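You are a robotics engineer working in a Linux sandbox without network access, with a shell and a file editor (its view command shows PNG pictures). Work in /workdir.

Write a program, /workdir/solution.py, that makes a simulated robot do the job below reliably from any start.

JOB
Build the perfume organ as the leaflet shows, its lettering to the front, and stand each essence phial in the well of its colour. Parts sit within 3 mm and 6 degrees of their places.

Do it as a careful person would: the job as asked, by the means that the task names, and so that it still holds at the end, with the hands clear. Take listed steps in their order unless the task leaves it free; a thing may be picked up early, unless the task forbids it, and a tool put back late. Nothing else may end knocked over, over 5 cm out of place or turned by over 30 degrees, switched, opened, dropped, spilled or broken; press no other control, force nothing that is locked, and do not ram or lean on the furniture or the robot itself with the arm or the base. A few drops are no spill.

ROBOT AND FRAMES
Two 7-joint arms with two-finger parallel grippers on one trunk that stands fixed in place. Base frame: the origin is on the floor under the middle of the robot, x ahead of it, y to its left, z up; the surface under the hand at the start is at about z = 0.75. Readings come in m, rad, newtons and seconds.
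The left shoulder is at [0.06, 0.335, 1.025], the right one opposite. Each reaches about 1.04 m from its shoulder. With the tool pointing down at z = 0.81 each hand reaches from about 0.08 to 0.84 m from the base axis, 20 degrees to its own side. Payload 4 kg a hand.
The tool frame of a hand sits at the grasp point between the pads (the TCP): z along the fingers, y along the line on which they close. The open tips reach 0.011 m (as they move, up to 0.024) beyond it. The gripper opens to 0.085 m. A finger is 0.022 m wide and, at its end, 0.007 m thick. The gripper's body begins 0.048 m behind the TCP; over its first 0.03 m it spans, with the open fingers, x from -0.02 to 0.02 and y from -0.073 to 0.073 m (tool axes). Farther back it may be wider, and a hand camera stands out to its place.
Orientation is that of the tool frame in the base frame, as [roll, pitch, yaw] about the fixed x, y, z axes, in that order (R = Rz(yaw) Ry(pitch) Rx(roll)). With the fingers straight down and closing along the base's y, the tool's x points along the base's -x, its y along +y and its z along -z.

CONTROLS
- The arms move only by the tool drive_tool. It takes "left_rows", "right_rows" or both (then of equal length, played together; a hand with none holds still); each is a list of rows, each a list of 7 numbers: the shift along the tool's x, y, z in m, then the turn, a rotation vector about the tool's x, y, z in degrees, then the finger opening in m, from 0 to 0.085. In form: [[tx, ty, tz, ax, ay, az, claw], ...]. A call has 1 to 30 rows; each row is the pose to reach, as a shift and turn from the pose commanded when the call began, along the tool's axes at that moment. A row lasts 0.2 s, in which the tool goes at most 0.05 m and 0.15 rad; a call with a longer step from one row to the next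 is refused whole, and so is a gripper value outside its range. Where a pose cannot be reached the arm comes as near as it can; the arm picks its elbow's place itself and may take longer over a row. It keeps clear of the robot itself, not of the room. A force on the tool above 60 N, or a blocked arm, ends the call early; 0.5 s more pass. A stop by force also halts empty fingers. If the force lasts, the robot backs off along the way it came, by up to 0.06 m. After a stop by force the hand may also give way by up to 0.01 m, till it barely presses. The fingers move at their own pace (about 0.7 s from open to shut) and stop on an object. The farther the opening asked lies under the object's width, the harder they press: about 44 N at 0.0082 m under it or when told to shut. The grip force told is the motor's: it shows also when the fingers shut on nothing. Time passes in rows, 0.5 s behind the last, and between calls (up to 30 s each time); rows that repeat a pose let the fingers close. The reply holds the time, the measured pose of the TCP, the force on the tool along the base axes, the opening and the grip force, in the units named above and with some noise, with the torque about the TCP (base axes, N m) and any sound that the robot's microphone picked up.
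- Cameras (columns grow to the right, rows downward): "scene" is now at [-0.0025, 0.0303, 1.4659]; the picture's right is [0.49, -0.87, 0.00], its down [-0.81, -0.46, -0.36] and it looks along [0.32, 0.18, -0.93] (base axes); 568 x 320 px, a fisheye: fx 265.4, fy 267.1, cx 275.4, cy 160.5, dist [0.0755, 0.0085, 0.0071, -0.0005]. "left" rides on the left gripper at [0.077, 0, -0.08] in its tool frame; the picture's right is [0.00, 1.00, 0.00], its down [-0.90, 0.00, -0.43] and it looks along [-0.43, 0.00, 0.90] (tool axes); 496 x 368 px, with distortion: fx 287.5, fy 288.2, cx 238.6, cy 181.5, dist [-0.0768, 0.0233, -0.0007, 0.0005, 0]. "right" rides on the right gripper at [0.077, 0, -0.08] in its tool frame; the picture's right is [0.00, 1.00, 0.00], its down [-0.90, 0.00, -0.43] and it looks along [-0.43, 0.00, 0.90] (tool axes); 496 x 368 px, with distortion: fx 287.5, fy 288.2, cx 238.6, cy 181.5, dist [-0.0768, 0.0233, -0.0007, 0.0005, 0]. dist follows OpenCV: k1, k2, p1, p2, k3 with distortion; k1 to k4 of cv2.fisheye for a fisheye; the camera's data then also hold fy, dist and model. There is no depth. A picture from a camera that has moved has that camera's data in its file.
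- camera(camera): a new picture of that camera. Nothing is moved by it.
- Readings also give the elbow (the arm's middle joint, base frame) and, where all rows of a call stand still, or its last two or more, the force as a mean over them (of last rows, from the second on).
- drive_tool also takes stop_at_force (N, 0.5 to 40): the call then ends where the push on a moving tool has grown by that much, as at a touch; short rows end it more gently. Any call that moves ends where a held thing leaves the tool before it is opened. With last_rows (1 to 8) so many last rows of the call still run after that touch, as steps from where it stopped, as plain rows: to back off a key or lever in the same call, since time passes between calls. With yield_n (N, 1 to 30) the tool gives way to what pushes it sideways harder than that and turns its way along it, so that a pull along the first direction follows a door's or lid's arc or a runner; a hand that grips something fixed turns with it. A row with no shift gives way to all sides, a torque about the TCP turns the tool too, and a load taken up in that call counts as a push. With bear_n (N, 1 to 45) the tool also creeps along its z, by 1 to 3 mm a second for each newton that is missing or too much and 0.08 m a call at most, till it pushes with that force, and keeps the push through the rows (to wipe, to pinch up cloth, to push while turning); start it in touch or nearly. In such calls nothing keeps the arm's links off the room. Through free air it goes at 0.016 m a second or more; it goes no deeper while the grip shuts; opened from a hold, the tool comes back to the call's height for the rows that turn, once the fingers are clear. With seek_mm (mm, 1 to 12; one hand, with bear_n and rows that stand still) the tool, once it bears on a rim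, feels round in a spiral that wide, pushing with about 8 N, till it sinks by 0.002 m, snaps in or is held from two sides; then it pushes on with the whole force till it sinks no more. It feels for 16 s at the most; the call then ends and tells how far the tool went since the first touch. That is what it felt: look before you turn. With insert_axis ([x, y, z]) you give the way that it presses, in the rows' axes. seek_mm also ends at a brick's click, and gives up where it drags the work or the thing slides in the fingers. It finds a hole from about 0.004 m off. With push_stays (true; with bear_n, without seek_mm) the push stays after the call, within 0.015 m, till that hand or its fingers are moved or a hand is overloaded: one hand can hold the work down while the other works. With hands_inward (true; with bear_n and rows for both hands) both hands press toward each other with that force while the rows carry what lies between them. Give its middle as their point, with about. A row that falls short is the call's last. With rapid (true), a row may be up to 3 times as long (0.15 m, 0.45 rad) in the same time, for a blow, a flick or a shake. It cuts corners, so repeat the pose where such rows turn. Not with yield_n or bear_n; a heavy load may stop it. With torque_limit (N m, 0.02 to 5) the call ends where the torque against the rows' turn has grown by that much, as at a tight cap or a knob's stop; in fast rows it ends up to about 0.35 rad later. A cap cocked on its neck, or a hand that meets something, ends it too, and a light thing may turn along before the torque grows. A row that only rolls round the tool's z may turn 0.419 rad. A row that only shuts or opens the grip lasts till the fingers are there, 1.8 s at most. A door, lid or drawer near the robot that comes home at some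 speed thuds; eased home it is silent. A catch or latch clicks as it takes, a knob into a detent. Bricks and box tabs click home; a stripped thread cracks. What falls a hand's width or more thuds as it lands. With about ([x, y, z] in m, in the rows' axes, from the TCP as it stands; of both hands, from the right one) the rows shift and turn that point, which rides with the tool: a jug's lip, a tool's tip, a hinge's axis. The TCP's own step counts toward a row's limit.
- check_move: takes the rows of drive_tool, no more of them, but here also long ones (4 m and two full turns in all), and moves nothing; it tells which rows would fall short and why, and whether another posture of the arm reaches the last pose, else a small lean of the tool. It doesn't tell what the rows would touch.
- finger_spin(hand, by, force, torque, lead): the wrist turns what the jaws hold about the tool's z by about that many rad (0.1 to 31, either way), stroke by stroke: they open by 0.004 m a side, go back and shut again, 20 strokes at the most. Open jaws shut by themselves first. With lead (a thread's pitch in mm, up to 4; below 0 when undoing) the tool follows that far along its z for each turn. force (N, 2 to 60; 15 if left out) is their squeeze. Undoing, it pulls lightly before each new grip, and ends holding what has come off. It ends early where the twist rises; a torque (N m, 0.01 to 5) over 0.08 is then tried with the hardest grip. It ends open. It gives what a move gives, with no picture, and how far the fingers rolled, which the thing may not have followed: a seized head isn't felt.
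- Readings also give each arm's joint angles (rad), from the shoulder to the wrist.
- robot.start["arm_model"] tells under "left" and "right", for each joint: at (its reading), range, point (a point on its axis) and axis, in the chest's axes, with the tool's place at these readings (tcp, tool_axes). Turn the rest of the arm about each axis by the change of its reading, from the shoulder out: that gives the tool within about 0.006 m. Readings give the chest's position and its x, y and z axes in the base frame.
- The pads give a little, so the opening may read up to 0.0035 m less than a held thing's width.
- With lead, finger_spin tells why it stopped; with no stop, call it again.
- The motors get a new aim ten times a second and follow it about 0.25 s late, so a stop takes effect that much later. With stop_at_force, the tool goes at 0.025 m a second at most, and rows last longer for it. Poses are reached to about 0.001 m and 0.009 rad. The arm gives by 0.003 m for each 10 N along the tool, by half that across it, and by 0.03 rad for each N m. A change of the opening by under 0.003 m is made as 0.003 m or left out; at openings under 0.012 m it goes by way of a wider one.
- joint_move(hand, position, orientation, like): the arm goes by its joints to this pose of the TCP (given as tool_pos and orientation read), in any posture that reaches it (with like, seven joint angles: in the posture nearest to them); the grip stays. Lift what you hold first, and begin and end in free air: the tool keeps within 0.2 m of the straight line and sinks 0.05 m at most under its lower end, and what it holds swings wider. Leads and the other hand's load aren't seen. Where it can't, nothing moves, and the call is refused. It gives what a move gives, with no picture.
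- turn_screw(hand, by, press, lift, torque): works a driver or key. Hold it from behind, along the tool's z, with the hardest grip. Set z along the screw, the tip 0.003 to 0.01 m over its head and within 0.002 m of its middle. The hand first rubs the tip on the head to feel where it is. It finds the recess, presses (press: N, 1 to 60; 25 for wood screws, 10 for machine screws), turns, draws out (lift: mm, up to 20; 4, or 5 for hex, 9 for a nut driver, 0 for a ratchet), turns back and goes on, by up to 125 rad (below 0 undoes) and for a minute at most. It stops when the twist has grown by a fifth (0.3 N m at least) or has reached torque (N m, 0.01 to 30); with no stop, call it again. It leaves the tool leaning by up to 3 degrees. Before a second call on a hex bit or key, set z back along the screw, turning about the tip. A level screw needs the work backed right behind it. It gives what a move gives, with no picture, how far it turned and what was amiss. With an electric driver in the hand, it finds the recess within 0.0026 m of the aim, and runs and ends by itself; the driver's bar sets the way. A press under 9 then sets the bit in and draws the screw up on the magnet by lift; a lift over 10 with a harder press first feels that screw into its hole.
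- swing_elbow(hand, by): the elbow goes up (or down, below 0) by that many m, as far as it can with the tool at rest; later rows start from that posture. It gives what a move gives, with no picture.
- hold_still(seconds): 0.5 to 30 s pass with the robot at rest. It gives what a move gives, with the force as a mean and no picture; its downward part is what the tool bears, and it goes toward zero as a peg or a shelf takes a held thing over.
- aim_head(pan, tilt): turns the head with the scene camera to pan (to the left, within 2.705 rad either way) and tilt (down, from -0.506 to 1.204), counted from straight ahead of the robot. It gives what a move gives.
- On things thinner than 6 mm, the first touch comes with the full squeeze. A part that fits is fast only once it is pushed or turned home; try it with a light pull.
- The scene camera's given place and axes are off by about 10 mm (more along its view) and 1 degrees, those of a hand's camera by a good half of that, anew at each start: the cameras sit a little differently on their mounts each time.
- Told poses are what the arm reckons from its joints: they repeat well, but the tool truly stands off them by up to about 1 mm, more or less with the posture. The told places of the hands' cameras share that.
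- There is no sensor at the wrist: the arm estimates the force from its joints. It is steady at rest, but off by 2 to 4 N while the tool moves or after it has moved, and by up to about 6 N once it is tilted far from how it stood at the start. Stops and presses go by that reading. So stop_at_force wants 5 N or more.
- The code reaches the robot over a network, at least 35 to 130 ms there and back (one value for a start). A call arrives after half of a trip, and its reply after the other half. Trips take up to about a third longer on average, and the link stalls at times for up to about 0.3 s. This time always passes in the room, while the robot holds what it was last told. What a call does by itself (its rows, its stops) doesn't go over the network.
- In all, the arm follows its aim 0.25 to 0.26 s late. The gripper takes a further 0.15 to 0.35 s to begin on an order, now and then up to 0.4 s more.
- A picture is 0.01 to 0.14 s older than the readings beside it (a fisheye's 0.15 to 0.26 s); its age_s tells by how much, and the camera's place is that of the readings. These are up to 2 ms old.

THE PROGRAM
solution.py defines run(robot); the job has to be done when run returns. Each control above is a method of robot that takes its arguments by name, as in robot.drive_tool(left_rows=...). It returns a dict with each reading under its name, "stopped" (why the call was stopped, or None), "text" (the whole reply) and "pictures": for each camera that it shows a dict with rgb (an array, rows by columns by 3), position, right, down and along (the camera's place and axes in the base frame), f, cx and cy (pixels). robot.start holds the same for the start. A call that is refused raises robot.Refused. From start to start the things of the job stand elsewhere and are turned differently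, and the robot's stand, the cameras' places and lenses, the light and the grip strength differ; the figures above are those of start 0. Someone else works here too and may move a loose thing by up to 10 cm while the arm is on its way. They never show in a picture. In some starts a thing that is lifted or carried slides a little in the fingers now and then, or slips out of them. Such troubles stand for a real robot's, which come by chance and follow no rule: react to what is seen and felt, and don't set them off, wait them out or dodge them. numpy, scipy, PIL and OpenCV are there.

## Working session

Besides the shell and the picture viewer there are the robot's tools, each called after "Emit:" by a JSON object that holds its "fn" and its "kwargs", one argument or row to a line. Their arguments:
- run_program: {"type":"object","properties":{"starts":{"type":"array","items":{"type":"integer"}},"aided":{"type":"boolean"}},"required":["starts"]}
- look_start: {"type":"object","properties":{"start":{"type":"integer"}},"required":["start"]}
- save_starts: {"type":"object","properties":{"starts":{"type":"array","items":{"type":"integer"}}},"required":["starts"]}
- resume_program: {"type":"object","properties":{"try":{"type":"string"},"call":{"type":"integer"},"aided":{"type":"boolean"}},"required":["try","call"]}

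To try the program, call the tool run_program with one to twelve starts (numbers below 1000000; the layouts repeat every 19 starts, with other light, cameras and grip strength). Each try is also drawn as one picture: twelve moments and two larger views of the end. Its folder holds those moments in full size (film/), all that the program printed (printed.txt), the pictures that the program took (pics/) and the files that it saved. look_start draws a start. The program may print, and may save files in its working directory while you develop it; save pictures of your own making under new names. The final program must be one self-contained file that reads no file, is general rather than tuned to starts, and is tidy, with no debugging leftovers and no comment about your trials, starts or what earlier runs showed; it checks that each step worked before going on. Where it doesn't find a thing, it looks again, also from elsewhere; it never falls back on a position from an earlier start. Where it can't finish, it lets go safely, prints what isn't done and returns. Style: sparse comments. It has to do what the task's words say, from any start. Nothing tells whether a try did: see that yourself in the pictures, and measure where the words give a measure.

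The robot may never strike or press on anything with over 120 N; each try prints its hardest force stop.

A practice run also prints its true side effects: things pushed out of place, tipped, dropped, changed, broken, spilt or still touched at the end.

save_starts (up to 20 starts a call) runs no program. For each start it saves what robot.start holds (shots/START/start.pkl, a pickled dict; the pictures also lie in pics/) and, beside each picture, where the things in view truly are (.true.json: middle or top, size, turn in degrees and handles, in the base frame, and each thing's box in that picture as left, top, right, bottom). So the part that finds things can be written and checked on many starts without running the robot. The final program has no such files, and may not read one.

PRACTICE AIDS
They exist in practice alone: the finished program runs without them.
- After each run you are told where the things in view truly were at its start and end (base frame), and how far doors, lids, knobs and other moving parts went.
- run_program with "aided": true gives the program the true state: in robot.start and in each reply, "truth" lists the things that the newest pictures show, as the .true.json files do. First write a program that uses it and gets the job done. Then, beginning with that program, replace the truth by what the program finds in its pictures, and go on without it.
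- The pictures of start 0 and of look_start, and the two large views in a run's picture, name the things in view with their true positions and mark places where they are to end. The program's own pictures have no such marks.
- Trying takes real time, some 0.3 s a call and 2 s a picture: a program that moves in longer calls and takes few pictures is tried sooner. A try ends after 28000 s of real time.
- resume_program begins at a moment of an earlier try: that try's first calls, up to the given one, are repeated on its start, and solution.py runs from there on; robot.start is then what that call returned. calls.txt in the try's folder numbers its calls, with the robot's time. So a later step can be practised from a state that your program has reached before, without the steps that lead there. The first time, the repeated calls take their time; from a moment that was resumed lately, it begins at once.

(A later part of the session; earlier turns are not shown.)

```bash
cd /workdir; cat src/d_search.py src/e_scene.py
```

```text
# ---------------------------------------------------------------- searching the table

CELL = 0.0025
LOOSE = (0.01, 0.01, 0.006, 0.05, 0.05, 0.05)
TABLE = (0.12, 0.92, -0.54, 0.70)       # the region searched: x from, x to, y from, y to


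def around(T, reach):
    x, y = T[:2, 3]
    return x - reach, x + reach, y - reach, y + reach


def level_plane(views, z, xs, ys):
    """For each view: where the cells of the level plane z lie in it, and how freely it sees them."""
    grid = np.stack(np.broadcast_arrays(xs[:, None], ys, z), -1)
    coarse = cv2.resize(grid, (len(ys) // 2, len(xs) // 2), interpolation=cv2.INTER_AREA)
    for view in views:
        uv = cv2.resize(np.float32(view.project(coarse)), (len(ys), len(xs)))
        inside = view.inside(uv, 4)
        if inside.any():
            yield view, uv, inside * view.sample(uv, view.free)[..., 0]


def edge_map(views, z, xs, ys):
    """Edge strength and direction (as a doubled angle) on the level plane z, over all views."""
    total, seen = np.zeros((len(xs), len(ys), 2), np.float32), np.full((len(xs), len(ys)), 0.1, np.float32)
    for view, uv, free in level_plane(views, z, xs, ys):
        flat = cv2.GaussianBlur(view.sample(cv2.resize(uv, None, fx=2, fy=2)), (0, 0), 0.7)
        gx, gy = (cv2.Sobel(flat, -1, a, 1 - a, scale=1 / 8) for a in (0, 1))
        xx, yy, xy, light = (cv2.transform(a, np.ones((1, 3))) for a in (gx * gx, gy * gy, gx * gy, flat))
        edges = cv2.merge([a / (xx + yy + 20 + 0.25 * light) for a in (xx - yy, 2 * xy)])
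        total += cv2.resize(edges, (len(ys), len(xs)), interpolation=cv2.INTER_AREA) * free[..., None]
        seen += free
    return cv2.split(total / np.maximum(seen, min(len(views), 3))[..., None])


def tint_map(views, z, xs, ys, tint):
    total, seen = np.zeros((len(xs), len(ys)), np.float32), np.full((len(xs), len(ys)), 0.1, np.float32)
    for view, uv, free in level_plane(views, z, xs, ys):
        total += view.sample(uv, view.likeness(tint))[..., 0] * free
        seen += free
    return total / seen


def scan(shape, rest, views, region, yaws):
    """The likely poses, best first and with their scores, of a shape that rests like pose rest on a level face."""
    above = rest[:3, 3] + [1e-3, 0, 10]
    rows = shape.contour(apply(inverse(rest), above))
    points, tangents = apply(rest, rows[:, :3]), rows[:, 3:6] @ rest[:3, :3].T
    keep = np.flatnonzero((abs(tangents[:, 2]) < 0.75) & ~hidden(Thing(shape, rest), points, above, -0.3 * MM))
    keep = keep[np.linspace(0, len(keep) - 1, min(len(keep), 90)).astype(int)]
    points, tangents, core = points[keep], tangents[keep], apply(rest, shape.core)
    pad = int(norm(np.vstack([points, core])[:, :2]).max() / CELL) + 2
    nx, ny = (2 * int((b - a) / CELL / 2) for a, b in (region[:2], region[2:]))
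    xs, ys = (start + CELL * np.arange(-pad, n + pad) for start, n in ((region[0], nx), (region[2], ny)))

    def layers(points, make, *more):
        levels = np.round(points[:, 2] / 0.005)
        maps = {k: make(views, points[levels == k, 2].mean(), xs, ys, *more) for k in set(levels)}
        return [maps[k] for k in levels]

    def gather(points, maps, weights):
        total = np.zeros((nx, ny), np.float32)
        for (i, j, _), part, weight in zip(np.round(points / CELL).astype(int) + pad, maps, weights):
            cv2.scaleAdd(part[i:i + nx, j:j + ny], weight / len(points), total, total)
        return total

    (along, askew), tints = zip(*layers(points, edge_map)), layers(core, tint_map, shape.tint)
    best, best_yaw = np.zeros((nx, ny), np.float32), np.zeros((nx, ny))
    for yaw in yaws:
        R = turn(Z, yaw).T
        doubled = 2 * (np.arctan2(tangents[:, 1], tangents[:, 0]) + np.radians(yaw + 90))
        score = gather(points @ R, along, np.cos(doubled)) + gather(points @ R, askew, np.sin(doubled))
        if len(core):
            score *= np.clip(gather(core @ R, tints, np.ones(len(core))) / 0.45, 0.2, 1) ** 2
        best_yaw[score > best] = yaw
        best = np.maximum(best, score)
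    peaks = np.argwhere((best == cv2.dilate(best, np.ones((5, 5)))) & (best > 0.03))
    return [(best[i, j], pose([xs[i + pad], ys[j + pad], 0], turn(Z, best_yaw[i, j])) @ rest)
            for i, j in sorted(peaks, key=lambda at: -best[tuple(at)])[:100]]


def colours(thing, views, others):
    """The hue at each of the thing's marks, or NaN where no picture shows it."""
    found = []
    for points, facing, least in thing.shape.marks:
        points, facing = apply(thing.T, points), thing.T[:3, :3] @ facing
        seen = [view.colour(points, others) for view in views if unit(view.T[:3, 3] - points.mean(0)) @ facing >= least]
        seen = [colour for colour in seen if colour is not None]
        found.append(np.median(hue(seen), 0) if seen else [np.nan] * 3)
    return np.reshape(found, (-1, 3))


def base_near(view, near, height):
    """The base's fit to one picture alone, as a list of one or none; the camera may be well off along its view."""
    yaws = yaw_of(near) + np.arange(-4, 5, 2)
    hits = [T for up in (0, -0.01, 0.01, -0.02, 0.02)
            for _, T in scan(BASE, pose((height + up) * Z), [view], around(near, 0.04), yaws)[:2]]
    fits = sorted((fit(BASE, T, [view], [], LOOSE) for T in hits), key=merit)
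    return [found for found in fits[-1:] if found.support > 0.85 and found.count > 120]


def find_base(views, height):
    """The base's pose by the picture that shows it best, or None; only its ring tells which way round it is."""
    hits = [(score, view, T) for view in views for score, T in scan(BASE, pose(height * Z), [view], TABLE, range(0, 360, 2))[:2]]
    ways = np.eye(4), shifted(HALF_TURN, 2 * CHANNEL_Y * MM * Y)
    fits = [found for _, view, T in sorted(hits, key=lambda hit: -hit[0])[:5] for way in ways
            for found in base_near(view, T @ way, height) if found.count > 180]
    return max(fits, key=merit).T if fits else None


def calibrate(eye, base, views):
    """Solves for the camera's mount and the base's pose by the base and the finger tips; returns how many views agree."""
    wobble = np.diag(np.square([0.2 * MM] * 3 + [0.0007] * 3))
    for stray in (0.035, 0.015, 0.006, 0.006):
        H = np.diag(1 / np.square([0.008] * 3 + [0.02] * 3 + [0.1, 0.1, 0.1, 0.002, 0.002, 1]))
        g = H @ np.r_[offset(np.eye(4), eye.fix), offset(level(base.T), base.T)]
        agreeing = 0
        for view, seen in views.items():
            found = fit(base.shape, view.T @ seen, [view], [], LOOSE, reaches=(3, 2))
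            views[view] = inverse(view.T) @ found.T
            if found.support < 0.75 or found.count < 80 or norm(offset(base.T, found.T)[:2]) > stray:
                continue
            agreeing += 1
            # How the base seems to move as the mount does, in the base's axes.
            A = adjoint(inverse(views[view]))
            W = np.linalg.inv(np.linalg.inv(found.information) + A @ wobble @ A.T)
            J = np.hstack([A, -np.eye(6)])
            H += J.T @ W @ J
            g += J.T @ W @ offset(base.T, found.T)
            tips = fit(view.hand.shape, view.tool, [view], [], [0.005] * 3 + [1e-5] * 3, reaches=(8, 4, 2))
            if tips.support > 0.8:
                J = np.hstack([adjoint(inverse(view.tool) @ view.T)[:3], np.zeros((3, 6))]) / (0.5 * MM)
                H += J.T @ J
                g += J.T @ offset(view.tool, tips.T)[:3] / (0.5 * MM)
        step = -np.linalg.solve(H, g)
        eye.fix, base.T = nudged(eye.fix, step[:6]), nudged(base.T, step[6:])
    return agreeing

# ---------------------------------------------------------------- what stands where

BASE, CHEEK, TIER, CREST = base_shape(), cheek_shape(), tier_shape(), crest_shape()
PHIAL, POT, LEAFLET = phial_shape(), pot_shape(), leaflet_shape()
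SHAPES = (BASE, LEAFLET, CHEEK, TIER, CREST, PHIAL, POT)
STANDING = (0.004, 0.004, 0.001, 0.004, 0.004, 0.03)
FLAT = (0.004, 0.004, 0.003, 0.0005, 0.0005, 0.03)
MAT = 0.009                     # how far the mat under the base stands above the table
LEDGES = 0.0185 + 0.016 * np.arange(7)      # about these heights the organ has faces that things can land on


class Part(Thing):
    """A thing of the job: the hues of its marks, its seat on another part, and what must be in place before it."""

    def __init__(self, name, shape, hues=(), on=None, seat=(0, 0, 0), needs=()):
        super().__init__(shape, None, name)
        self.last = None        # its pose before it went missing
        self.lead = None        # while it is missing: a point where something like it was glimpsed
        self.snag = 0.0         # the height at which the finger tips have met something beside it
        self.hues, self.on, self.seat, self.needs = np.reshape(hues, (-1, 3)), on, pose(np.array(seat) * MM), needs

    @property
    def home(self):
        return self.on.T @ self.seat

    @property
    def ready(self):
        return self.on is not None and self.on.T is not None and all(part.placed for part in self.needs)

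    @property
    def placed(self):
        if self.on is None or self.T is None or self.on.T is None:
            return False
        D = inverse(self.home) @ self.T
        return norm(D[:3, 3]) < 3 * MM and lean_of(D) < 4.5 and (abs(yaw_of(D)) < 4.5 or not self.shape.period)

    def mismatch(self, hues):
        """How far these hues are from the part's own; about 1 is usual."""
        costs = np.minimum((((hues - self.hues) / (0.13, 0.15, 0.3)) ** 2).mean(1), 12)
        return np.nanmean(costs) if np.isfinite(costs).any() else 3.0 * len(costs)


def askew(shape, T):
    """Poses near T, with one end or side raised."""
    size = np.ptp(shape.corners, axis=0)
    turns = [turn(axis, sign * min(np.degrees(0.01 / length), 8)) for axis, length in ((X, size[1]), (Y, size[0]))
             for sign in (-1, 1)]
    return [T, shifted(T, 0.01 * Z)] + [shifted(T @ pose(R=R), up * Z) for R in turns for up in (0, 0.005)]


@functools.lru_cache(maxsize=None)
def carcass(parts):
    """The base with these parts in their seats, as one shape."""
    s = base_shape()
    for part in parts:
        s.join(part.shape, part.seat[:3, 3])
    return s


class Scene:
    def __init__(self):
        self.level = 0.759
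        self.base, self.leaflet = Part('base', BASE), Part('leaflet', LEAFLET, [DARK_WOOD[0]])
        seats = [(0, CHANNEL_Y + (front + back) / 2, BOARD + top) for front, back, top in STEPS]
        cheeks = [Part(f'{side} cheek', CHEEK, [DARK_WOOD[0]], self.base, (x, CHANNEL_Y, BOARD))
                  for side, x in (('left', -SPAN), ('right', SPAN))]
        tiers = [Part(name, TIER, [COLOURS[name]] + [COLOURS[well] - 0.6 * Z for well in wells], self.base, seat, cheeks)
                 for (name, wells), seat in zip(ROWS.items(), seats)]
        crest = Part('crest', CREST, [PLATE, CREST_BACK], self.base, seats[3], cheeks)
        phials = [Part(f'{well} phial', PHIAL, [COLOURS[well]], tier, (x, 0, WELL_FLOOR), [tier])
                  for tier in tiers[::-1] for x, well in zip(WELLS, ROWS[tier.name])]
        pot = Part('strip pot', POT, [AMBER[0], PAPER], self.base, (0, RING_Y, BOARD))
        self.steps = [cheeks, *([tier] for tier in tiers), [crest], phials, [pot]]
        self.parts = [part for step in self.steps for part in step]
        self.things = [self.base, self.leaflet, *self.parts]

    def known(self, *but):
        return [thing for thing in self.things if thing.T is not None and thing not in but]

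    def missing(self, shape=None):
        return [thing for thing in self.things if thing.T is None and shape in (None, thing.shape)]

    def bears(self, part):
        return any(other.placed and part in other.needs for other in self.parts)

    def put(self, thing, T):
        """Gives a thing a new pose, or None if it is gone; what is seated on it goes along."""
        for part in self.parts:
            if part.on is thing and part.placed:
                self.put(part, None if T is None else T @ inverse(thing.T) @ part.T)
        thing.T, thing.last = T, thing.T

    def body(self, thing):
        """The shape by which a thing is measured, for the base with the frame built on it; and the other things."""
        built = tuple(part for part in self.parts if part.on is thing and part.shape in (CHEEK, TIER) and part.placed)
        return carcass(built) if built else thing.shape, self.known(thing, *built)

    def shown(self, thing, view):
        shape, others = self.body(thing)
        return view.sees(apply(thing.T, shape.inner), others).mean() > (0.4 if thing is self.base else 0.6)

    def confirm(self, thing, views, hands=()):
        """The thing's pose by these pictures if they show it about where it was; else None."""
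        shape, others = self.body(thing)
        others += hands
        found = refit(shape, thing.T, views, others, STANDING, LOOSE, askew(shape, thing.T))
        hues = colours(Thing(thing.shape, found.T), views, others)
        alike = found.support > 0.62 or np.isnan(hues).all() or thing.mismatch(hues) < 6
        dbg('  confirm', thing.name, [v.n for v in views], '%.2f %.2f' % (found.support, found.weakest), found.count, 'hue %.1f' % thing.mismatch(hues), change(thing.T, found.T) * 1000)  # DBG
        keep(views[-1], thing.name, [Thing(thing.shape, found.T)], others)  # DBG
        return found.T if alike and found.support > 0.8 * thing.shape.least and found.weakest > 0.22 else None

    def review(self, views, region=TABLE):
        """Brings all that these pictures show well up to date."""
        for thing in self.things:
            buried = thing.shape is CHEEK and self.bears(thing)
            if thing.T is not None and thing is not self.leaflet and not buried:
                if sum(self.shown(thing, view) for view in views) > 1:
                    self.put(thing, self.confirm(thing, views))
                    if thing.placed and not thing.shape.period:
                        thing.T = thing.home
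        self.search(views, region)

    def search(self, views, region=TABLE):
        """Looks for all missing things: first standing on the table or in a seat, then as they may have fallen."""
        table, ledges = [self.level - MAT / 2], self.level + LEDGES
        for thing in self.things:
            thing.lead = None
        for shape in filter(self.missing, SHAPES):
            fits = self.in_seats(shape, views) + self.resting(shape, shape.rests[0], table, views, region)
            for part, found in self.identify(shape, fits, views).items():
                part.T = found.T
        for shape in filter(self.missing, SHAPES[2:]):
            fits = [found for rest in shape.rests[1:] for found in self.resting(shape, rest, table, views, region)]
            plain = sum(found.support > 0.68 for found in self.identify(shape, fits, views).values())
            if plain < len(self.missing(shape)) and self.base.T is not None:
                fits += [found for rest in shape.rests
                         for found in self.resting(shape, rest, ledges, views, around(self.base.T, 0.15))]
            for part, found in self.identify(shape, fits, views).items():
                part.T = found.T

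    def in_seats(self, shape, views):
        known = self.known()
        return [refit(shape, part.home, views, known, STANDING, LOOSE, askew(shape, part.home))
                for part in self.parts if part.shape is shape and part.ready and not part.placed]

    def resting(self, shape, rest, heights, views, region):
        """Fits of the shape where it may rest like this at about one of these heights."""
        known, fits, R = self.known(), [], rest[:3, :3]
        yaws = range(0, max(shape.period, 1), 2) if rest is shape.rests[0] else range(0, 360, 2 if shape.period else 6)
        hits = sorted((hit for z in heights for hit in scan(shape, shifted(rest, z * Z), views, region, yaws)),
                      key=lambda hit: -hit[0])
        free = (T for _, T in hits if not Thing(shape, shifted(T, MAT / 2 * Z)).clashes(known))
        for T in itertools.islice(free, len(self.missing(shape)) + 6):
            found = max((fit(shape, shifted(T, Z * up), views, known, LOOSE) for up in (-MAT / 2, MAT / 2)),
                        key=lambda f: f.support)
            if found.support > 0.42:
                found = fit(shape, found.T, views, known, LOOSE)
            flat = turn(Z, yaw_of(found.T[:3, :3] @ R.T)) @ R
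            flat = fit(shape, pose(Thing(shape, found.T).middle - flat @ shape.ball[0], flat), views, known, FLAT)
            fits.append(flat if flat.support > found.support - 0.05 else found)
        fits.sort(key=merit, reverse=True)
        if shape.period and sum(found.support > 0.68 for found in fits) < len(self.missing(shape)):
            fits[:4] = [polish(shape, found, views, known, LOOSE) for found in fits[:4]]
        return [found for found in fits
                if not Thing(shape, found.T).clashes(known) and bottom(shape, found.T) > self.level - 2.5 * MAT]

    def identify(self, shape, fits, views):
        """Tells by the colours which fit is which missing part, and which way round."""
        wanted, known, chosen = self.missing(shape), self.known(), {}
        alike = [other for other in known if other.shape is shape]
        for found in sorted(fits, key=lambda found: (found.support > shape.least, merit(found)), reverse=True):
            thing = Thing(shape, found.T)
            if found.support > 0.38 and found.count > 30 and not thing.clashes(alike + list(chosen)):
                chosen[thing] = found
        costs, turned = np.zeros((len(wanted), len(chosen))), {}
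        for j, (thing, found) in enumerate(chosen.items()):
            others = known + [other for other in chosen if other is not thing and chosen[other].support > shape.least]
            ways = [T for twin in shape.twins for T in [thing.T @ twin] if abs(lean_of(T) - lean_of(thing.T)) < 60]
            hues = [colours(Thing(shape, T), views, others) for T in ways]
            for i, part in enumerate(wanted):
                cost = [part.mismatch(seen) for seen in hues]
                costs[i, j], turned[i, j] = min(cost), found._replace(T=ways[np.argmin(cost)])
                if min(cost) < 2.5 and part.lead is None:
                    part.lead = thing.middle
                if found.support < shape.least or shape.period == 180 and np.ptp(cost) < 0.8:
                    costs[i, j] = np.inf
        pairs = zip(*linear_sum_assignment(np.minimum(costs, 2.5) + 0.1 * np.arange(len(chosen))))
        pairs = list(pairs); [dbg('  found', wanted[i].name, '%.2f hue %.1f lean %.0f' % (turned[i, j].support, costs[i, j], lean_of(turned[i, j].T)), turned[i, j].T[:3, 3] * 1000) for i, j in pairs if costs[i, j] < 2.5]  # DBG
        return {wanted[i]: turned[i, j] for i, j in pairs if costs[i, j] < 2.5}


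class Room:
    """The known things, and where the missing ones last stood, as obstacles."""

    def __init__(self, scene, *but, hands=()):
        ghosts = [Thing(thing.shape, thing.last) for thing in scene.missing() if thing.last is not None and thing not in but]
        self.things = scene.known(*but) + ghosts + list(hands)
        self.cloud = np.vstack([np.zeros((0, 3))] + [apply(thing.T, thing.shape.skin) for thing in self.things])
        unseen = ghosts + [Thing(thing.shape, shifted(thing.shape.rests[0], scene.level * Z)) for thing in scene.missing()]
        self.floor = max([scene.level + STRIPS_TOP * MM] + [apply(thing.T, thing.shape.corners)[:, 2].max() for thing in unseen])

    def gap(self, shape, T):
        return shape.distance(apply(inverse(T), self.cloud))

    def screened(self, points, T):
        """The share of the points that something hides from the camera of a hand at pose T."""
        eye = apply(T, MOUNT[:3, 3])
        near = [thing for thing in self.things if norm(thing.middle - eye) < thing.shape.ball[1] + 0.2]
        return np.any([np.zeros(len(points))] + [hidden(thing, points, eye, 2 * MM) for thing in near], 0).mean()

    def leeway(self, shape, T):
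        """The gap, also to whatever may have come to stand on the table unseen."""
        return min(apply(T, shape.corners)[:, 2].min() - self.floor, self.gap(shape, T))
```

```bash
cd /workdir; cat src/f_joints.py src/g_arm.py src/h_grips.py
```

```text
# ---------------------------------------------------------------- the arms

DOWN = np.diag([-1.0, 1.0, -1.0])
OPEN = 0.085
SWIVEL = 18                     # by how many degrees an easy posture has the elbow leaning outward
EASY = 140                      # the left hand's heading in the middle of its wrist's range
HOVER = 0.07                    # how far above a grip the hand stops to look


def aimed(heading, tilt=0.0):
    """Tool axes for a hand whose camera faces this heading; tilt tips the fingers that way."""
    return turn(Z, heading) @ turn(Y, -tilt) @ DOWN


def watching(point, distance, R):
    """The tool pose with axes R whose camera has the point in the middle of its picture."""
    return pose(point - R @ apply(MOUNT, distance * Z), R)


def between(A, B, lap=0, step=0.04, angle=0.12):
    """Poses from A to B, going lap further times round the vertical."""
    D = B[:3, :3] @ A[:3, :3].T
    twist = np.degrees(np.arctan2(D[1, 0] - D[0, 1], D[0, 0] + D[1, 1])) + 360 * lap
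    swing = rotvec(A[:3, :3].T @ turn(Z, -twist) @ B[:3, :3])
    way = B[:3, 3] - A[:3, 3]
    count = max(1, int(np.ceil(max(norm(way) / step, (abs(np.radians(twist)) + norm(swing)) / angle))))
    return [pose(A[:3, 3] + s * way, turn(Z, s * twist) @ A[:3, :3] @ Rotation.from_rotvec(s * swing).as_matrix())
            for s in np.arange(1, count + 1) / count]


class Joints:
    """The arm's chain, to foresee which ways of the tool it can follow."""

    def __init__(self, model, chest, sign):
        self.sign = sign
        self.zero, self.range = np.array(model['at']), np.array(model['range'])
        self.points = apply(chest, model['point'])
        self.axes = unit(np.array(model['axis']) @ chest[:3, :3].T)
        self.tool = chest @ pose(model['tcp'], Rotation.from_matrix(np.transpose(model['tool_axes'])).as_matrix())

    def chain(self, q):
        turns = Rotation.from_rotvec(self.axes * (q - self.zero)[:, None]).as_matrix()
        T, axes, points = np.eye(4), [], []
        for R, axis, point in zip(turns, self.axes, self.points):
            axes.append(T[:3, :3] @ axis)
            points.append(apply(T, point))
            T = T @ pose(point - R @ point, R)
        return T @ self.tool, np.array(axes), np.array(points)

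    def forward(self, q):
        T, axes, points = self.chain(q)
        return T, np.vstack([np.cross(axes, T[:3, 3] - points).T, axes.T])

    def swivel(self, q):
        """By how many degrees the elbow leans outward from its highest place."""
        _, shoulder, _, elbow, _, wrist, _ = self.chain(q)[2]
        side = unit(np.cross(Z, wrist - shoulder))
        up = unit(np.cross(wrist - shoulder, side))
        return np.degrees(np.arctan2(self.sign * side @ (elbow - shoulder), up @ (elbow - shoulder)))

    def wrist(self, T):
        """Where the wrist is from the shoulder, with the tool at pose T."""
        return T[:3, 3] - 0.3 * T[:3, 2] - self.points[1]

    def ascent(self, T, z):
        """Poses that lead from T to height z: straight up as far as the arm reaches, then in toward the shoulder."""
        wrist, rise = self.wrist(T), max(z - T[2, 3], 0)
        out = norm(wrist[:2])
        lift = np.clip(np.sqrt(max(0.728 ** 2 - out ** 2, 0)) - wrist[2], 0, rise)
        inward = out - np.sqrt(max(0.675 ** 2 - (wrist[2] + rise) ** 2, 0.1))
        return [shifted(T, lift * Z)] + [shifted(T, np.r_[-inward / out * wrist[:2], rise])] * int(inward > 0)

    def posture(self, T):
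        """Joint angles for pose T with the elbow leaning a little outward, or None."""
        x, y, _ = self.wrist(T)
        q = np.array([-self.sign * np.arctan2(y, x) - 0.35, 0.6, -0.5, 1.4, 0.3, 1.4, 0.0])
        start = self.forward(q)[0]
        for target in between(start, T, step=0.08, angle=0.3) + [T] * 5:
            F, J = self.forward(q)
            lean = self.swivel(q)
            slope = [(self.swivel(q + 1e-4 * e) - lean) / 1e-4 for e in np.eye(7)[:4]] + [0] * 3
            error = np.r_[change(F, target), np.clip(SWIVEL - lean, -10, 10)]
            J = np.vstack([J, slope])
            q = q + J.T @ np.linalg.solve(J @ J.T + 1e-4 * np.eye(7), error)
        q = np.radians(wrap(np.degrees(q)))
        return q if norm(error[:6]) < 0.002 and self.room(q) > 0.06 else None

    def room(self, q):
        return min((q - self.range[:, 0]).min(), (self.range[:, 1] - q).min())

    def follow(self, q, poses, margin):
        """The last joint angles on this way, or None unless the joints keep this margin to their ends."""
        for target in poses:
            for _ in range(3):
                T, J = self.forward(q)
                error = change(T, target)
                q = q + J.T @ np.linalg.solve(J @ J.T + 1e-4 * np.eye(6), error)
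            if norm(error[:3]) > 0.002 or self.room(q) < margin:
                return None
        return q

    def legs(self, q, corners):
        """The legs of a way through the corner poses that the joints can follow, or None."""
        legs, margin = [], 0.06 if self.room(q) > 0.06 else self.room(q) - 0.1
        for A, B in zip(corners, corners[1:]):
            for lap in (0, 1, -1) if norm(rotvec(inverse(A) @ B)) > 0.1 else (0,):
                leg = between(A, B, lap)
                end = self.follow(q, leg, margin)
                if end is not None:
                    break
            else:
                return None
            legs, q = legs + [leg], end
        return legs

    def perch(self, T, z):
        """A pose near T at height z, with the tool upright, in which the joints have room to all sides."""
        x, y = np.clip(T[:2, 3] * [1, self.sign], (0.38, 0.05), (0.48, 0.45))
        return pose([x, y * self.sign, z], aimed(yaw_of(T) + 180))

    def detours(self, A, B):
        """Lists of poses to pass between A and B, for ever more awkward turns of the tool."""
        half = between(A, B, step=norm(B[:3, 3] - A[:3, 3]) / 1.5 + MM, angle=10)[0]
        inner = shifted(half, X * (0.42 - half[0, 3] + 0.3 * half[0, 2]))
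        hub = pose(self.perch(half, half[2, 3])[:3, 3], aimed(EASY * self.sign))
        return [], [inner], [hub], [self.perch(A, A[2, 3]), hub, self.perch(B, B[2, 3])]


def route(room, bodies, joints, q, start, end):
    """The lowest clear way up, across and down for the hand and its load (shapes and their poses on the tool)."""
    def clear(T):
        return all(room.leeway(shape, T @ at) > 0.018 for shape, at in bodies)

    for detour in range(4):
        for top in np.arange(min(start[2, 3], end[2, 3], 1.2), 1.21, 0.02):
            up, down = joints.ascent(start, top), joints.ascent(end, top)
            corners = [*up, *joints.detours(up[-1], down[-1])[detour], *down[::-1]]
            if all(map(clear, corners)):
                legs = joints.legs(q, [start, *corners, end])
                if legs is None or any(room.gap(bodies[0][0], T) < 0 for T in legs[-1]):
                    break
                if all(clear(T) for leg in legs[1:-1] for T in leg):
                    route.detour = detour  # DBG
                    return [T for leg in legs for T in leg]
    return None



class Trouble(Exception):
    """A step did not go as planned; point, if given, is where to look anew."""

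    def __init__(self, what, point=None):
        super().__init__(what)
        self.point = point


class Arm:
    def __init__(self, robot, side):
        self.robot, self.side, self.sign = robot, side, 1 if side == 'left' else -1
        start = robot.start
        chest = pose(start['chest position'], np.transpose(start['chest axes']))
        self.joints = Joints(start['arm_model'][side], chest, self.sign)
        self.eye = Eye()
        self.slant = np.zeros(6)        # how the camera's told pose differs from the tool's readings
        self.note(start)
        self.aim, self.doubt, self.claw = self.told, 0.3, OPEN     # the pose last commanded, as far as known
        self.looks = 0
        self.held, self.grip = None, None
        self.hold, self.origin = None, None     # the held part's pose in the tool's frame, and where it can go back to

    def note(self, reply):
        def read(name):
            return np.array(reply[f'{self.side}_{name}'])
        self.told = pose(read('tool_pos'), Rotation.from_euler('xyz', read('orientation')).as_matrix())
        self.T = moved(self.told, self.slant)
        self.q, self.force, self.width = read('joint angles'), read('contact_force'), float(read('width'))

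    def correct(self, by):
        """Takes into account that the tool stands off its readings by this much."""
        self.eye.bias = self.eye.bias + by
        self.slant[:3] += by

    def play(self, poses, claw=None, **options):
        """Drives through the poses; returns why the arm stopped early, if it did."""
        self.claw = self.claw if claw is None else float(np.clip(claw, 0, OPEN))
        for first in range(0, len(poses), 24):
            part = [moved(T, -self.slant) for T in poses[first:first + 24]]
            rows = [[*d[:3], *np.degrees(d[3:]), self.claw] for d in (offset(self.aim, T) for T in part)]
            try:
                reply = self.robot.drive_tool(**{f'{self.side}_rows': np.array(rows).tolist()}, **options)
            except self.robot.Refused as refusal:
                raise Trouble(f'a move of the {self.side} arm was refused: {refusal}') from None
            self.note(reply)
            miss = offset(part[-1], self.told)
            if reply['stopped'] or 'bear_n' in options or norm(miss[:3]) > 0.012 or norm(miss[3:]) > 0.06:
                self.aim, self.doubt = self.told, 3.0
                self.check_hold('left the tool' in str(reply['stopped']))
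                return reply['stopped'] or 'fell short'
            self.doubt += 3.0 * (norm(miss[:3]) > 0.003)
            share = self.doubt / (self.doubt + 1) * (norm(self.force) < 6)
            self.aim, self.doubt = nudged(part[-1], share * miss), (1 - share) * self.doubt + 0.003
            self.check_hold()
        return None

    def check_hold(self, gone=False):
        if self.held:
            self.held.T = self.T @ self.hold
        if self.held and (gone or self.width < self.grip.width - 0.0045):
            part, self.held = self.held, None
            part.T = part.last = None
            self.fingers(self.grip.opening)
            raise Trouble(f'the {part.name} slipped out of the fingers', self.T[:3, 3])

    def drive(self, poses, retreat=False):
        """Drives through the poses; with retreat, it goes back the way it came if that fails."""
        way = [self.goal, self.goal, *poses]
        stopped = self.play(poses)
        if stopped and retreat:
            last = np.argmin([norm(change(self.T, T) * [1, 1, 1, 0.3, 0.3, 0.3]) for T in way[1:]])
            self.play(between(self.goal, way[last], step=0.012) + way[last::-1])
        if stopped:
            raise Trouble(f'the {self.side} arm stopped: {stopped}')

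    def strain(self, T):
        """How awkward the tool pose is for this arm."""
        wrist = self.joints.wrist(T)
        stretch, heading = norm(wrist), wrap(yaw_of(T) + 180 - EASY * self.sign)
        if stretch > 0.722 or norm(wrist[:2]) < 0.14 or T[2, 2] > -0.4:
            return np.inf
        return np.interp(stretch, (0.62, 0.69, 0.722), (0, 1.4, 4.5)) + (heading / 170) ** 4 + (T[2, 2] + 1) * 3

    def reaches(self, T, room=0.0):
        q = self.joints.posture(T) if self.strain(T) < np.inf else None
        return q is not None and self.joints.room(q) > room

    @property
    def hand(self):
        return Thing(hand_shape(max(self.claw, self.width)), self.T)

    @property
    def goal(self):
        return moved(self.aim, self.slant)

    def line(self, T, step=0.012):
        self.drive(between(self.goal, T, step=step))

    def sink(self, T, step=0.003, force=7, up=Z):
        """Goes down to T, or to a touch; any shift aside is made at once."""
        drop = (self.goal - T)[:3, 3] @ up
        above = shifted(T, max(drop - 0.0015, 0) * up)
        return self.play(between(self.goal, above, step=0.003) + between(above, T, step=step), stop_at_force=force)

    def rise(self, by):
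        self.line(shifted(self.goal, by * Z))

    def fingers(self, claw):
        self.play([self.goal], claw)

    def unwind(self, T):
        """Goes to T by the joints, into an easy posture; for free air only."""
        q = self.joints.posture(T)
        if q is None:
            return
        T = moved(T, -self.slant)
        try:
            self.note(self.robot.joint_move(hand=self.side, position=T[:3, 3].tolist(), like=q.tolist(),
                                            orientation=Rotation.from_matrix(T[:3, :3]).as_euler('xyz').tolist()))
        except self.robot.Refused:
            return
        self.aim, self.doubt = self.told, 1.0
        self.check_hold()

    def look(self, exact=False):
        """exact: after a move straight up or down, which leaves the arm on its commanded pose."""
        view = View(self.robot.camera(camera=self.side)['pictures'][self.side], self.eye, self.width)
        self.looks += 1
        seen(self, view)  # DBG
        self.slant += change(self.T, view.tool) / min(self.looks, 5)
        self.T = view.tool
        if exact:
            self.aim, self.doubt = moved(self.T, -self.slant), 0.0
        return view


# ---------------------------------------------------------------- grips

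# T: the tool in the part's frame; sunk: the fingers go into the part's own wells
Grip = collections.namedtuple('Grip', 'T width opening cost sunk', defaults=[False])
PAD = 0.008                     # from a finger's tip to the middle of its pad
SLIGHT = (0, 15, -15, 30, -30, 42)


def grips(rest, point, width, headings, tilts=SLIGHT, cost=0.0):
    """Roomy and narrow grips with the pads at this point (mm) of a part that rests so, or just clear of the table."""
    found, width = [], width * MM
    for heading, tilt in itertools.product(headings, tilts):
        R, pads = aimed(heading, tilt), apply(rest, np.array(point) * MM)
        pads[2] = max(pads[2], 2.5 * MM + 0.011 * abs(R[2, 0]) + PAD * abs(R[2, 2]))
        T = inverse(rest) @ pose(pads - (tip_reach(width) - PAD) * R[:, 2], R)
        found += [Grip(T, width, width + play, cost + extra + (tilt / 25) ** 2 + 0.3 * (tilt < 0))
                  for play, extra in ((0.014, 0), (0.007, 1.5))]
    return found


UPRIGHT = np.eye(4)
GRIPS = {
    CHEEK: grips(UPRIGHT, (0, 28, 70), 10, [90], (12, 20, 30, 40, 50)) + grips(UPRIGHT, (0, 0, 38), 10, [90], cost=1.5)
    + grips(UPRIGHT, (0, 71, 142), 10, [90, -90], cost=4)
    + [grip for rest in CHEEK.rests[1:] for z in (118, 145) for grip in grips(rest, (0, 72, z), 18, [0, 180], (0, -20))],
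    TIER: [grip for z in (0, 13, 16) for grip in grips(UPRIGHT, (0, 0, z), 44, [0, 180], cost=z / 12)]
    + [grip._replace(opening=0.043, sunk=True) for grip in grips(UPRIGHT, (0, 0, 15), 24, [90, -90], [0], 5.5)[::2]],
    CREST: grips(UPRIGHT, (-32, 0, 30), 12, [0]) + grips(UPRIGHT, (32, 0, 30), 12, [180])
    + [grip for rest in (CREST.rests[1], CREST.rests[1] @ HALF_TURN) for x in (-76, -50, 50, 76)
       for grip in grips(rest, (x, 0, 23), 46, [0, 180], (0, 20, -20), abs(x) / 100)],
    PHIAL: grips(UPRIGHT, (0, 0, 51), 20, [0], SLIGHT + (55,))
    + grips(PHIAL.rests[1], (0, 0, 50), 20, [90], (-35, -45, -55)) + grips(PHIAL.rests[1], (0, 0, 20), 25, [90, -90])
    + grips(PHIAL.rests[1], (0, 0, PHIAL_TOP / 2), PHIAL_TOP, [0, 180], cost=2),
    POT: grips(UPRIGHT, (0, 0, 21), 24, [0], (0, 15, -15)) + grips(UPRIGHT, (0, 0, 23.5), 24, [0], (30, -30, 42, 55))
    + grips(POT.rests[1], (0, 0, 23.5), 24, [90], (-35, -45)) + grips(POT.rests[1], (0, 0, 16), 24, [90, -90]),
}
SPINS = [pose(R=turn(Z, angle)) for angle in range(0, 360, 30)]

# pick, place: poses of the part, which for a round one include how it is spun
Plan = collections.namedtuple('Plan', 'arm grip pick place cost')


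def backed(T, by):
    return shifted(T, -by * T[:3, 2])


def apart(first, second):
    """Whether two hands can take up and leave these grips on one part."""
    def hand(grip, back):
        return Thing(hand_shape(grip.opening), backed(grip.T, back))

    return first.T[:3, 2] @ second.T[:3, 2] < 0.6 and all(
        hand(first, a).distance(apply(other.T, other.shape.skin)) > 0.012
        for a, b in ((0, 0), (0, 0.035), (0.035, 0)) for other in [hand(second, b)])


class Planner:
    """Chooses the arms and the grips that take a part from where it is to another pose with most room."""

    def __init__(self, scene, arms, part, shunned=()):
        self.arms, self.part, self.room, self.shunned = arms, part, Room(scene, part), shunned
        self.grips = sorted(GRIPS[part.shape], key=lambda grip: grip.cost)

    def crowding(self, at, grip):
        """How tight it is for the open hand to come down on the part at this pose."""
        T, hand, shape = at @ grip.T, hand_shape(grip.opening), self.part.shape
        shut = hand_shape(grip.width)
        if min(apply(T, shut.corners)[:, 2].min() - bottom(shape, at), self.room.gap(shut, T)) < 1.5 * MM:
            return np.inf
        least = FAR
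        for up in (0, 0.012, 0.035, HOVER):
            own = FAR if grip.sunk else hand.distance(apply(inverse(shifted(T, up * Z)) @ at, shape.skin))
            least = min(least, self.room.gap(hand, shifted(T, up * Z)), 2 * own)
            if least < 1.5 * MM:
                return np.inf
        raised = shifted(at, 0.016 * Z)
        return 0.008 / least + 12 * self.room.screened(apply(raised, shape.inner), raised @ grip.T)

    def best(self, arm, at, grip):
        """The cost and the spin of the part that are best for this grip."""
        spins = [at @ spin for spin in SPINS] if self.part.shape.period == 0 else [at]
        best = np.inf, None
        penalty = 3 * sum(plan.arm is arm and np.allclose(plan.grip.T[:3, :3], grip.T[:3, :3]) for plan in self.shunned)
        for strain, T in sorted(((arm.strain(shifted(T @ grip.T, HOVER * Z)), T) for T in spins), key=lambda pair: pair[0]):
            if strain < best[0] and abs((T @ grip.T)[2, 1]) < 0.25:
                snagged = not grip.sunk and bottom(hand_shape(grip.opening), T @ grip.T) < self.part.snag
                cost = strain + penalty + 6 * snagged + self.crowding(T, grip)
                if cost < best[0] and arm.reaches(T @ grip.T):
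                    best = cost, T
        return best

    def passable(self, plan):
        start, end = (shifted(T @ plan.grip.T, 0.04 * Z) for T in (plan.pick, plan.place))
        bodies = [(hand_shape(plan.grip.width), np.eye(4)), (self.part.shape, inverse(plan.grip.T))]
        q = plan.arm.joints.posture(start)
        return q is not None and route(self.room, bodies, plan.arm.joints, q, start, end) is not None

    def direct(self, end):
        """One plan that does it, as a list; empty if there is none."""
        found, least = [], np.inf
        for grip, arm in itertools.product(self.grips, self.arms):
            if grip.cost + 1.5 < least:
                first, pick = self.best(arm, self.part.T, grip)
                second, place = self.best(arm, end, grip) if pick is not None else (np.inf, None)
                plan = Plan(arm, grip, pick, place, grip.cost + first + second)
                if plan.cost < least and self.passable(plan):
                    found, least = [plan], plan.cost
        return found

    def handed(self, end):
        """Two plans that pass the part from hand to hand in the air; empty if there are none."""
        def options(at):
            return [Plan(arm, grip, T, T, grip.cost + cost) for grip, arm in itertools.product(self.grips, self.arms)
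                    for cost, T in [self.best(arm, at, grip)] if T is not None]

        pairs = [(a, b) for a, b in itertools.product(options(self.part.T), options(end)) if a.arm is not b.arm]
        for giving, taking in sorted(pairs, key=lambda pair: pair[0].cost + pair[1].cost)[:200]:
            for T in itertools.islice(self.meetings(giving, taking), 3 * apart(giving.grip, taking.grip)):
                plans = [giving._replace(place=T), taking._replace(pick=T)]
                if all(map(self.passable, plans)):
                    return plans
        return []

    def meetings(self, giving, taking):
        """Poses of the part, low and in free air, at which both hands slant down to it from their own sides."""
        a, b, shape = giving.grip.T[:3, 2], taking.grip.T[:3, 2], self.part.shape
        across, up = -giving.arm.sign * unit(a - b), -unit(a + b)
        for z, x, y, yaw in itertools.product(np.arange(0.92, 1.13, 0.04), (0.42, 0.34, 0.5), (0, -0.12, 0.12), (0, 25, -25)):
            R = turn(Z, yaw) @ np.array([np.cross(across, up), across, up])
            T = pose([x, y, z] - R @ shape.ball[0], R)
            tools = [(plan, backed(T @ plan.grip.T, back)) for plan in (giving, taking) for back in (0, HOVER)]
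            if (self.room.leeway(shape, T) > 0.03
                    and all(self.room.leeway(hand_shape(plan.grip.opening), tool) > 0.03 for plan, tool in tools)
                    and all(plan.arm.reaches(tool, 0.25) for plan, tool in tools)):
                yield T
```

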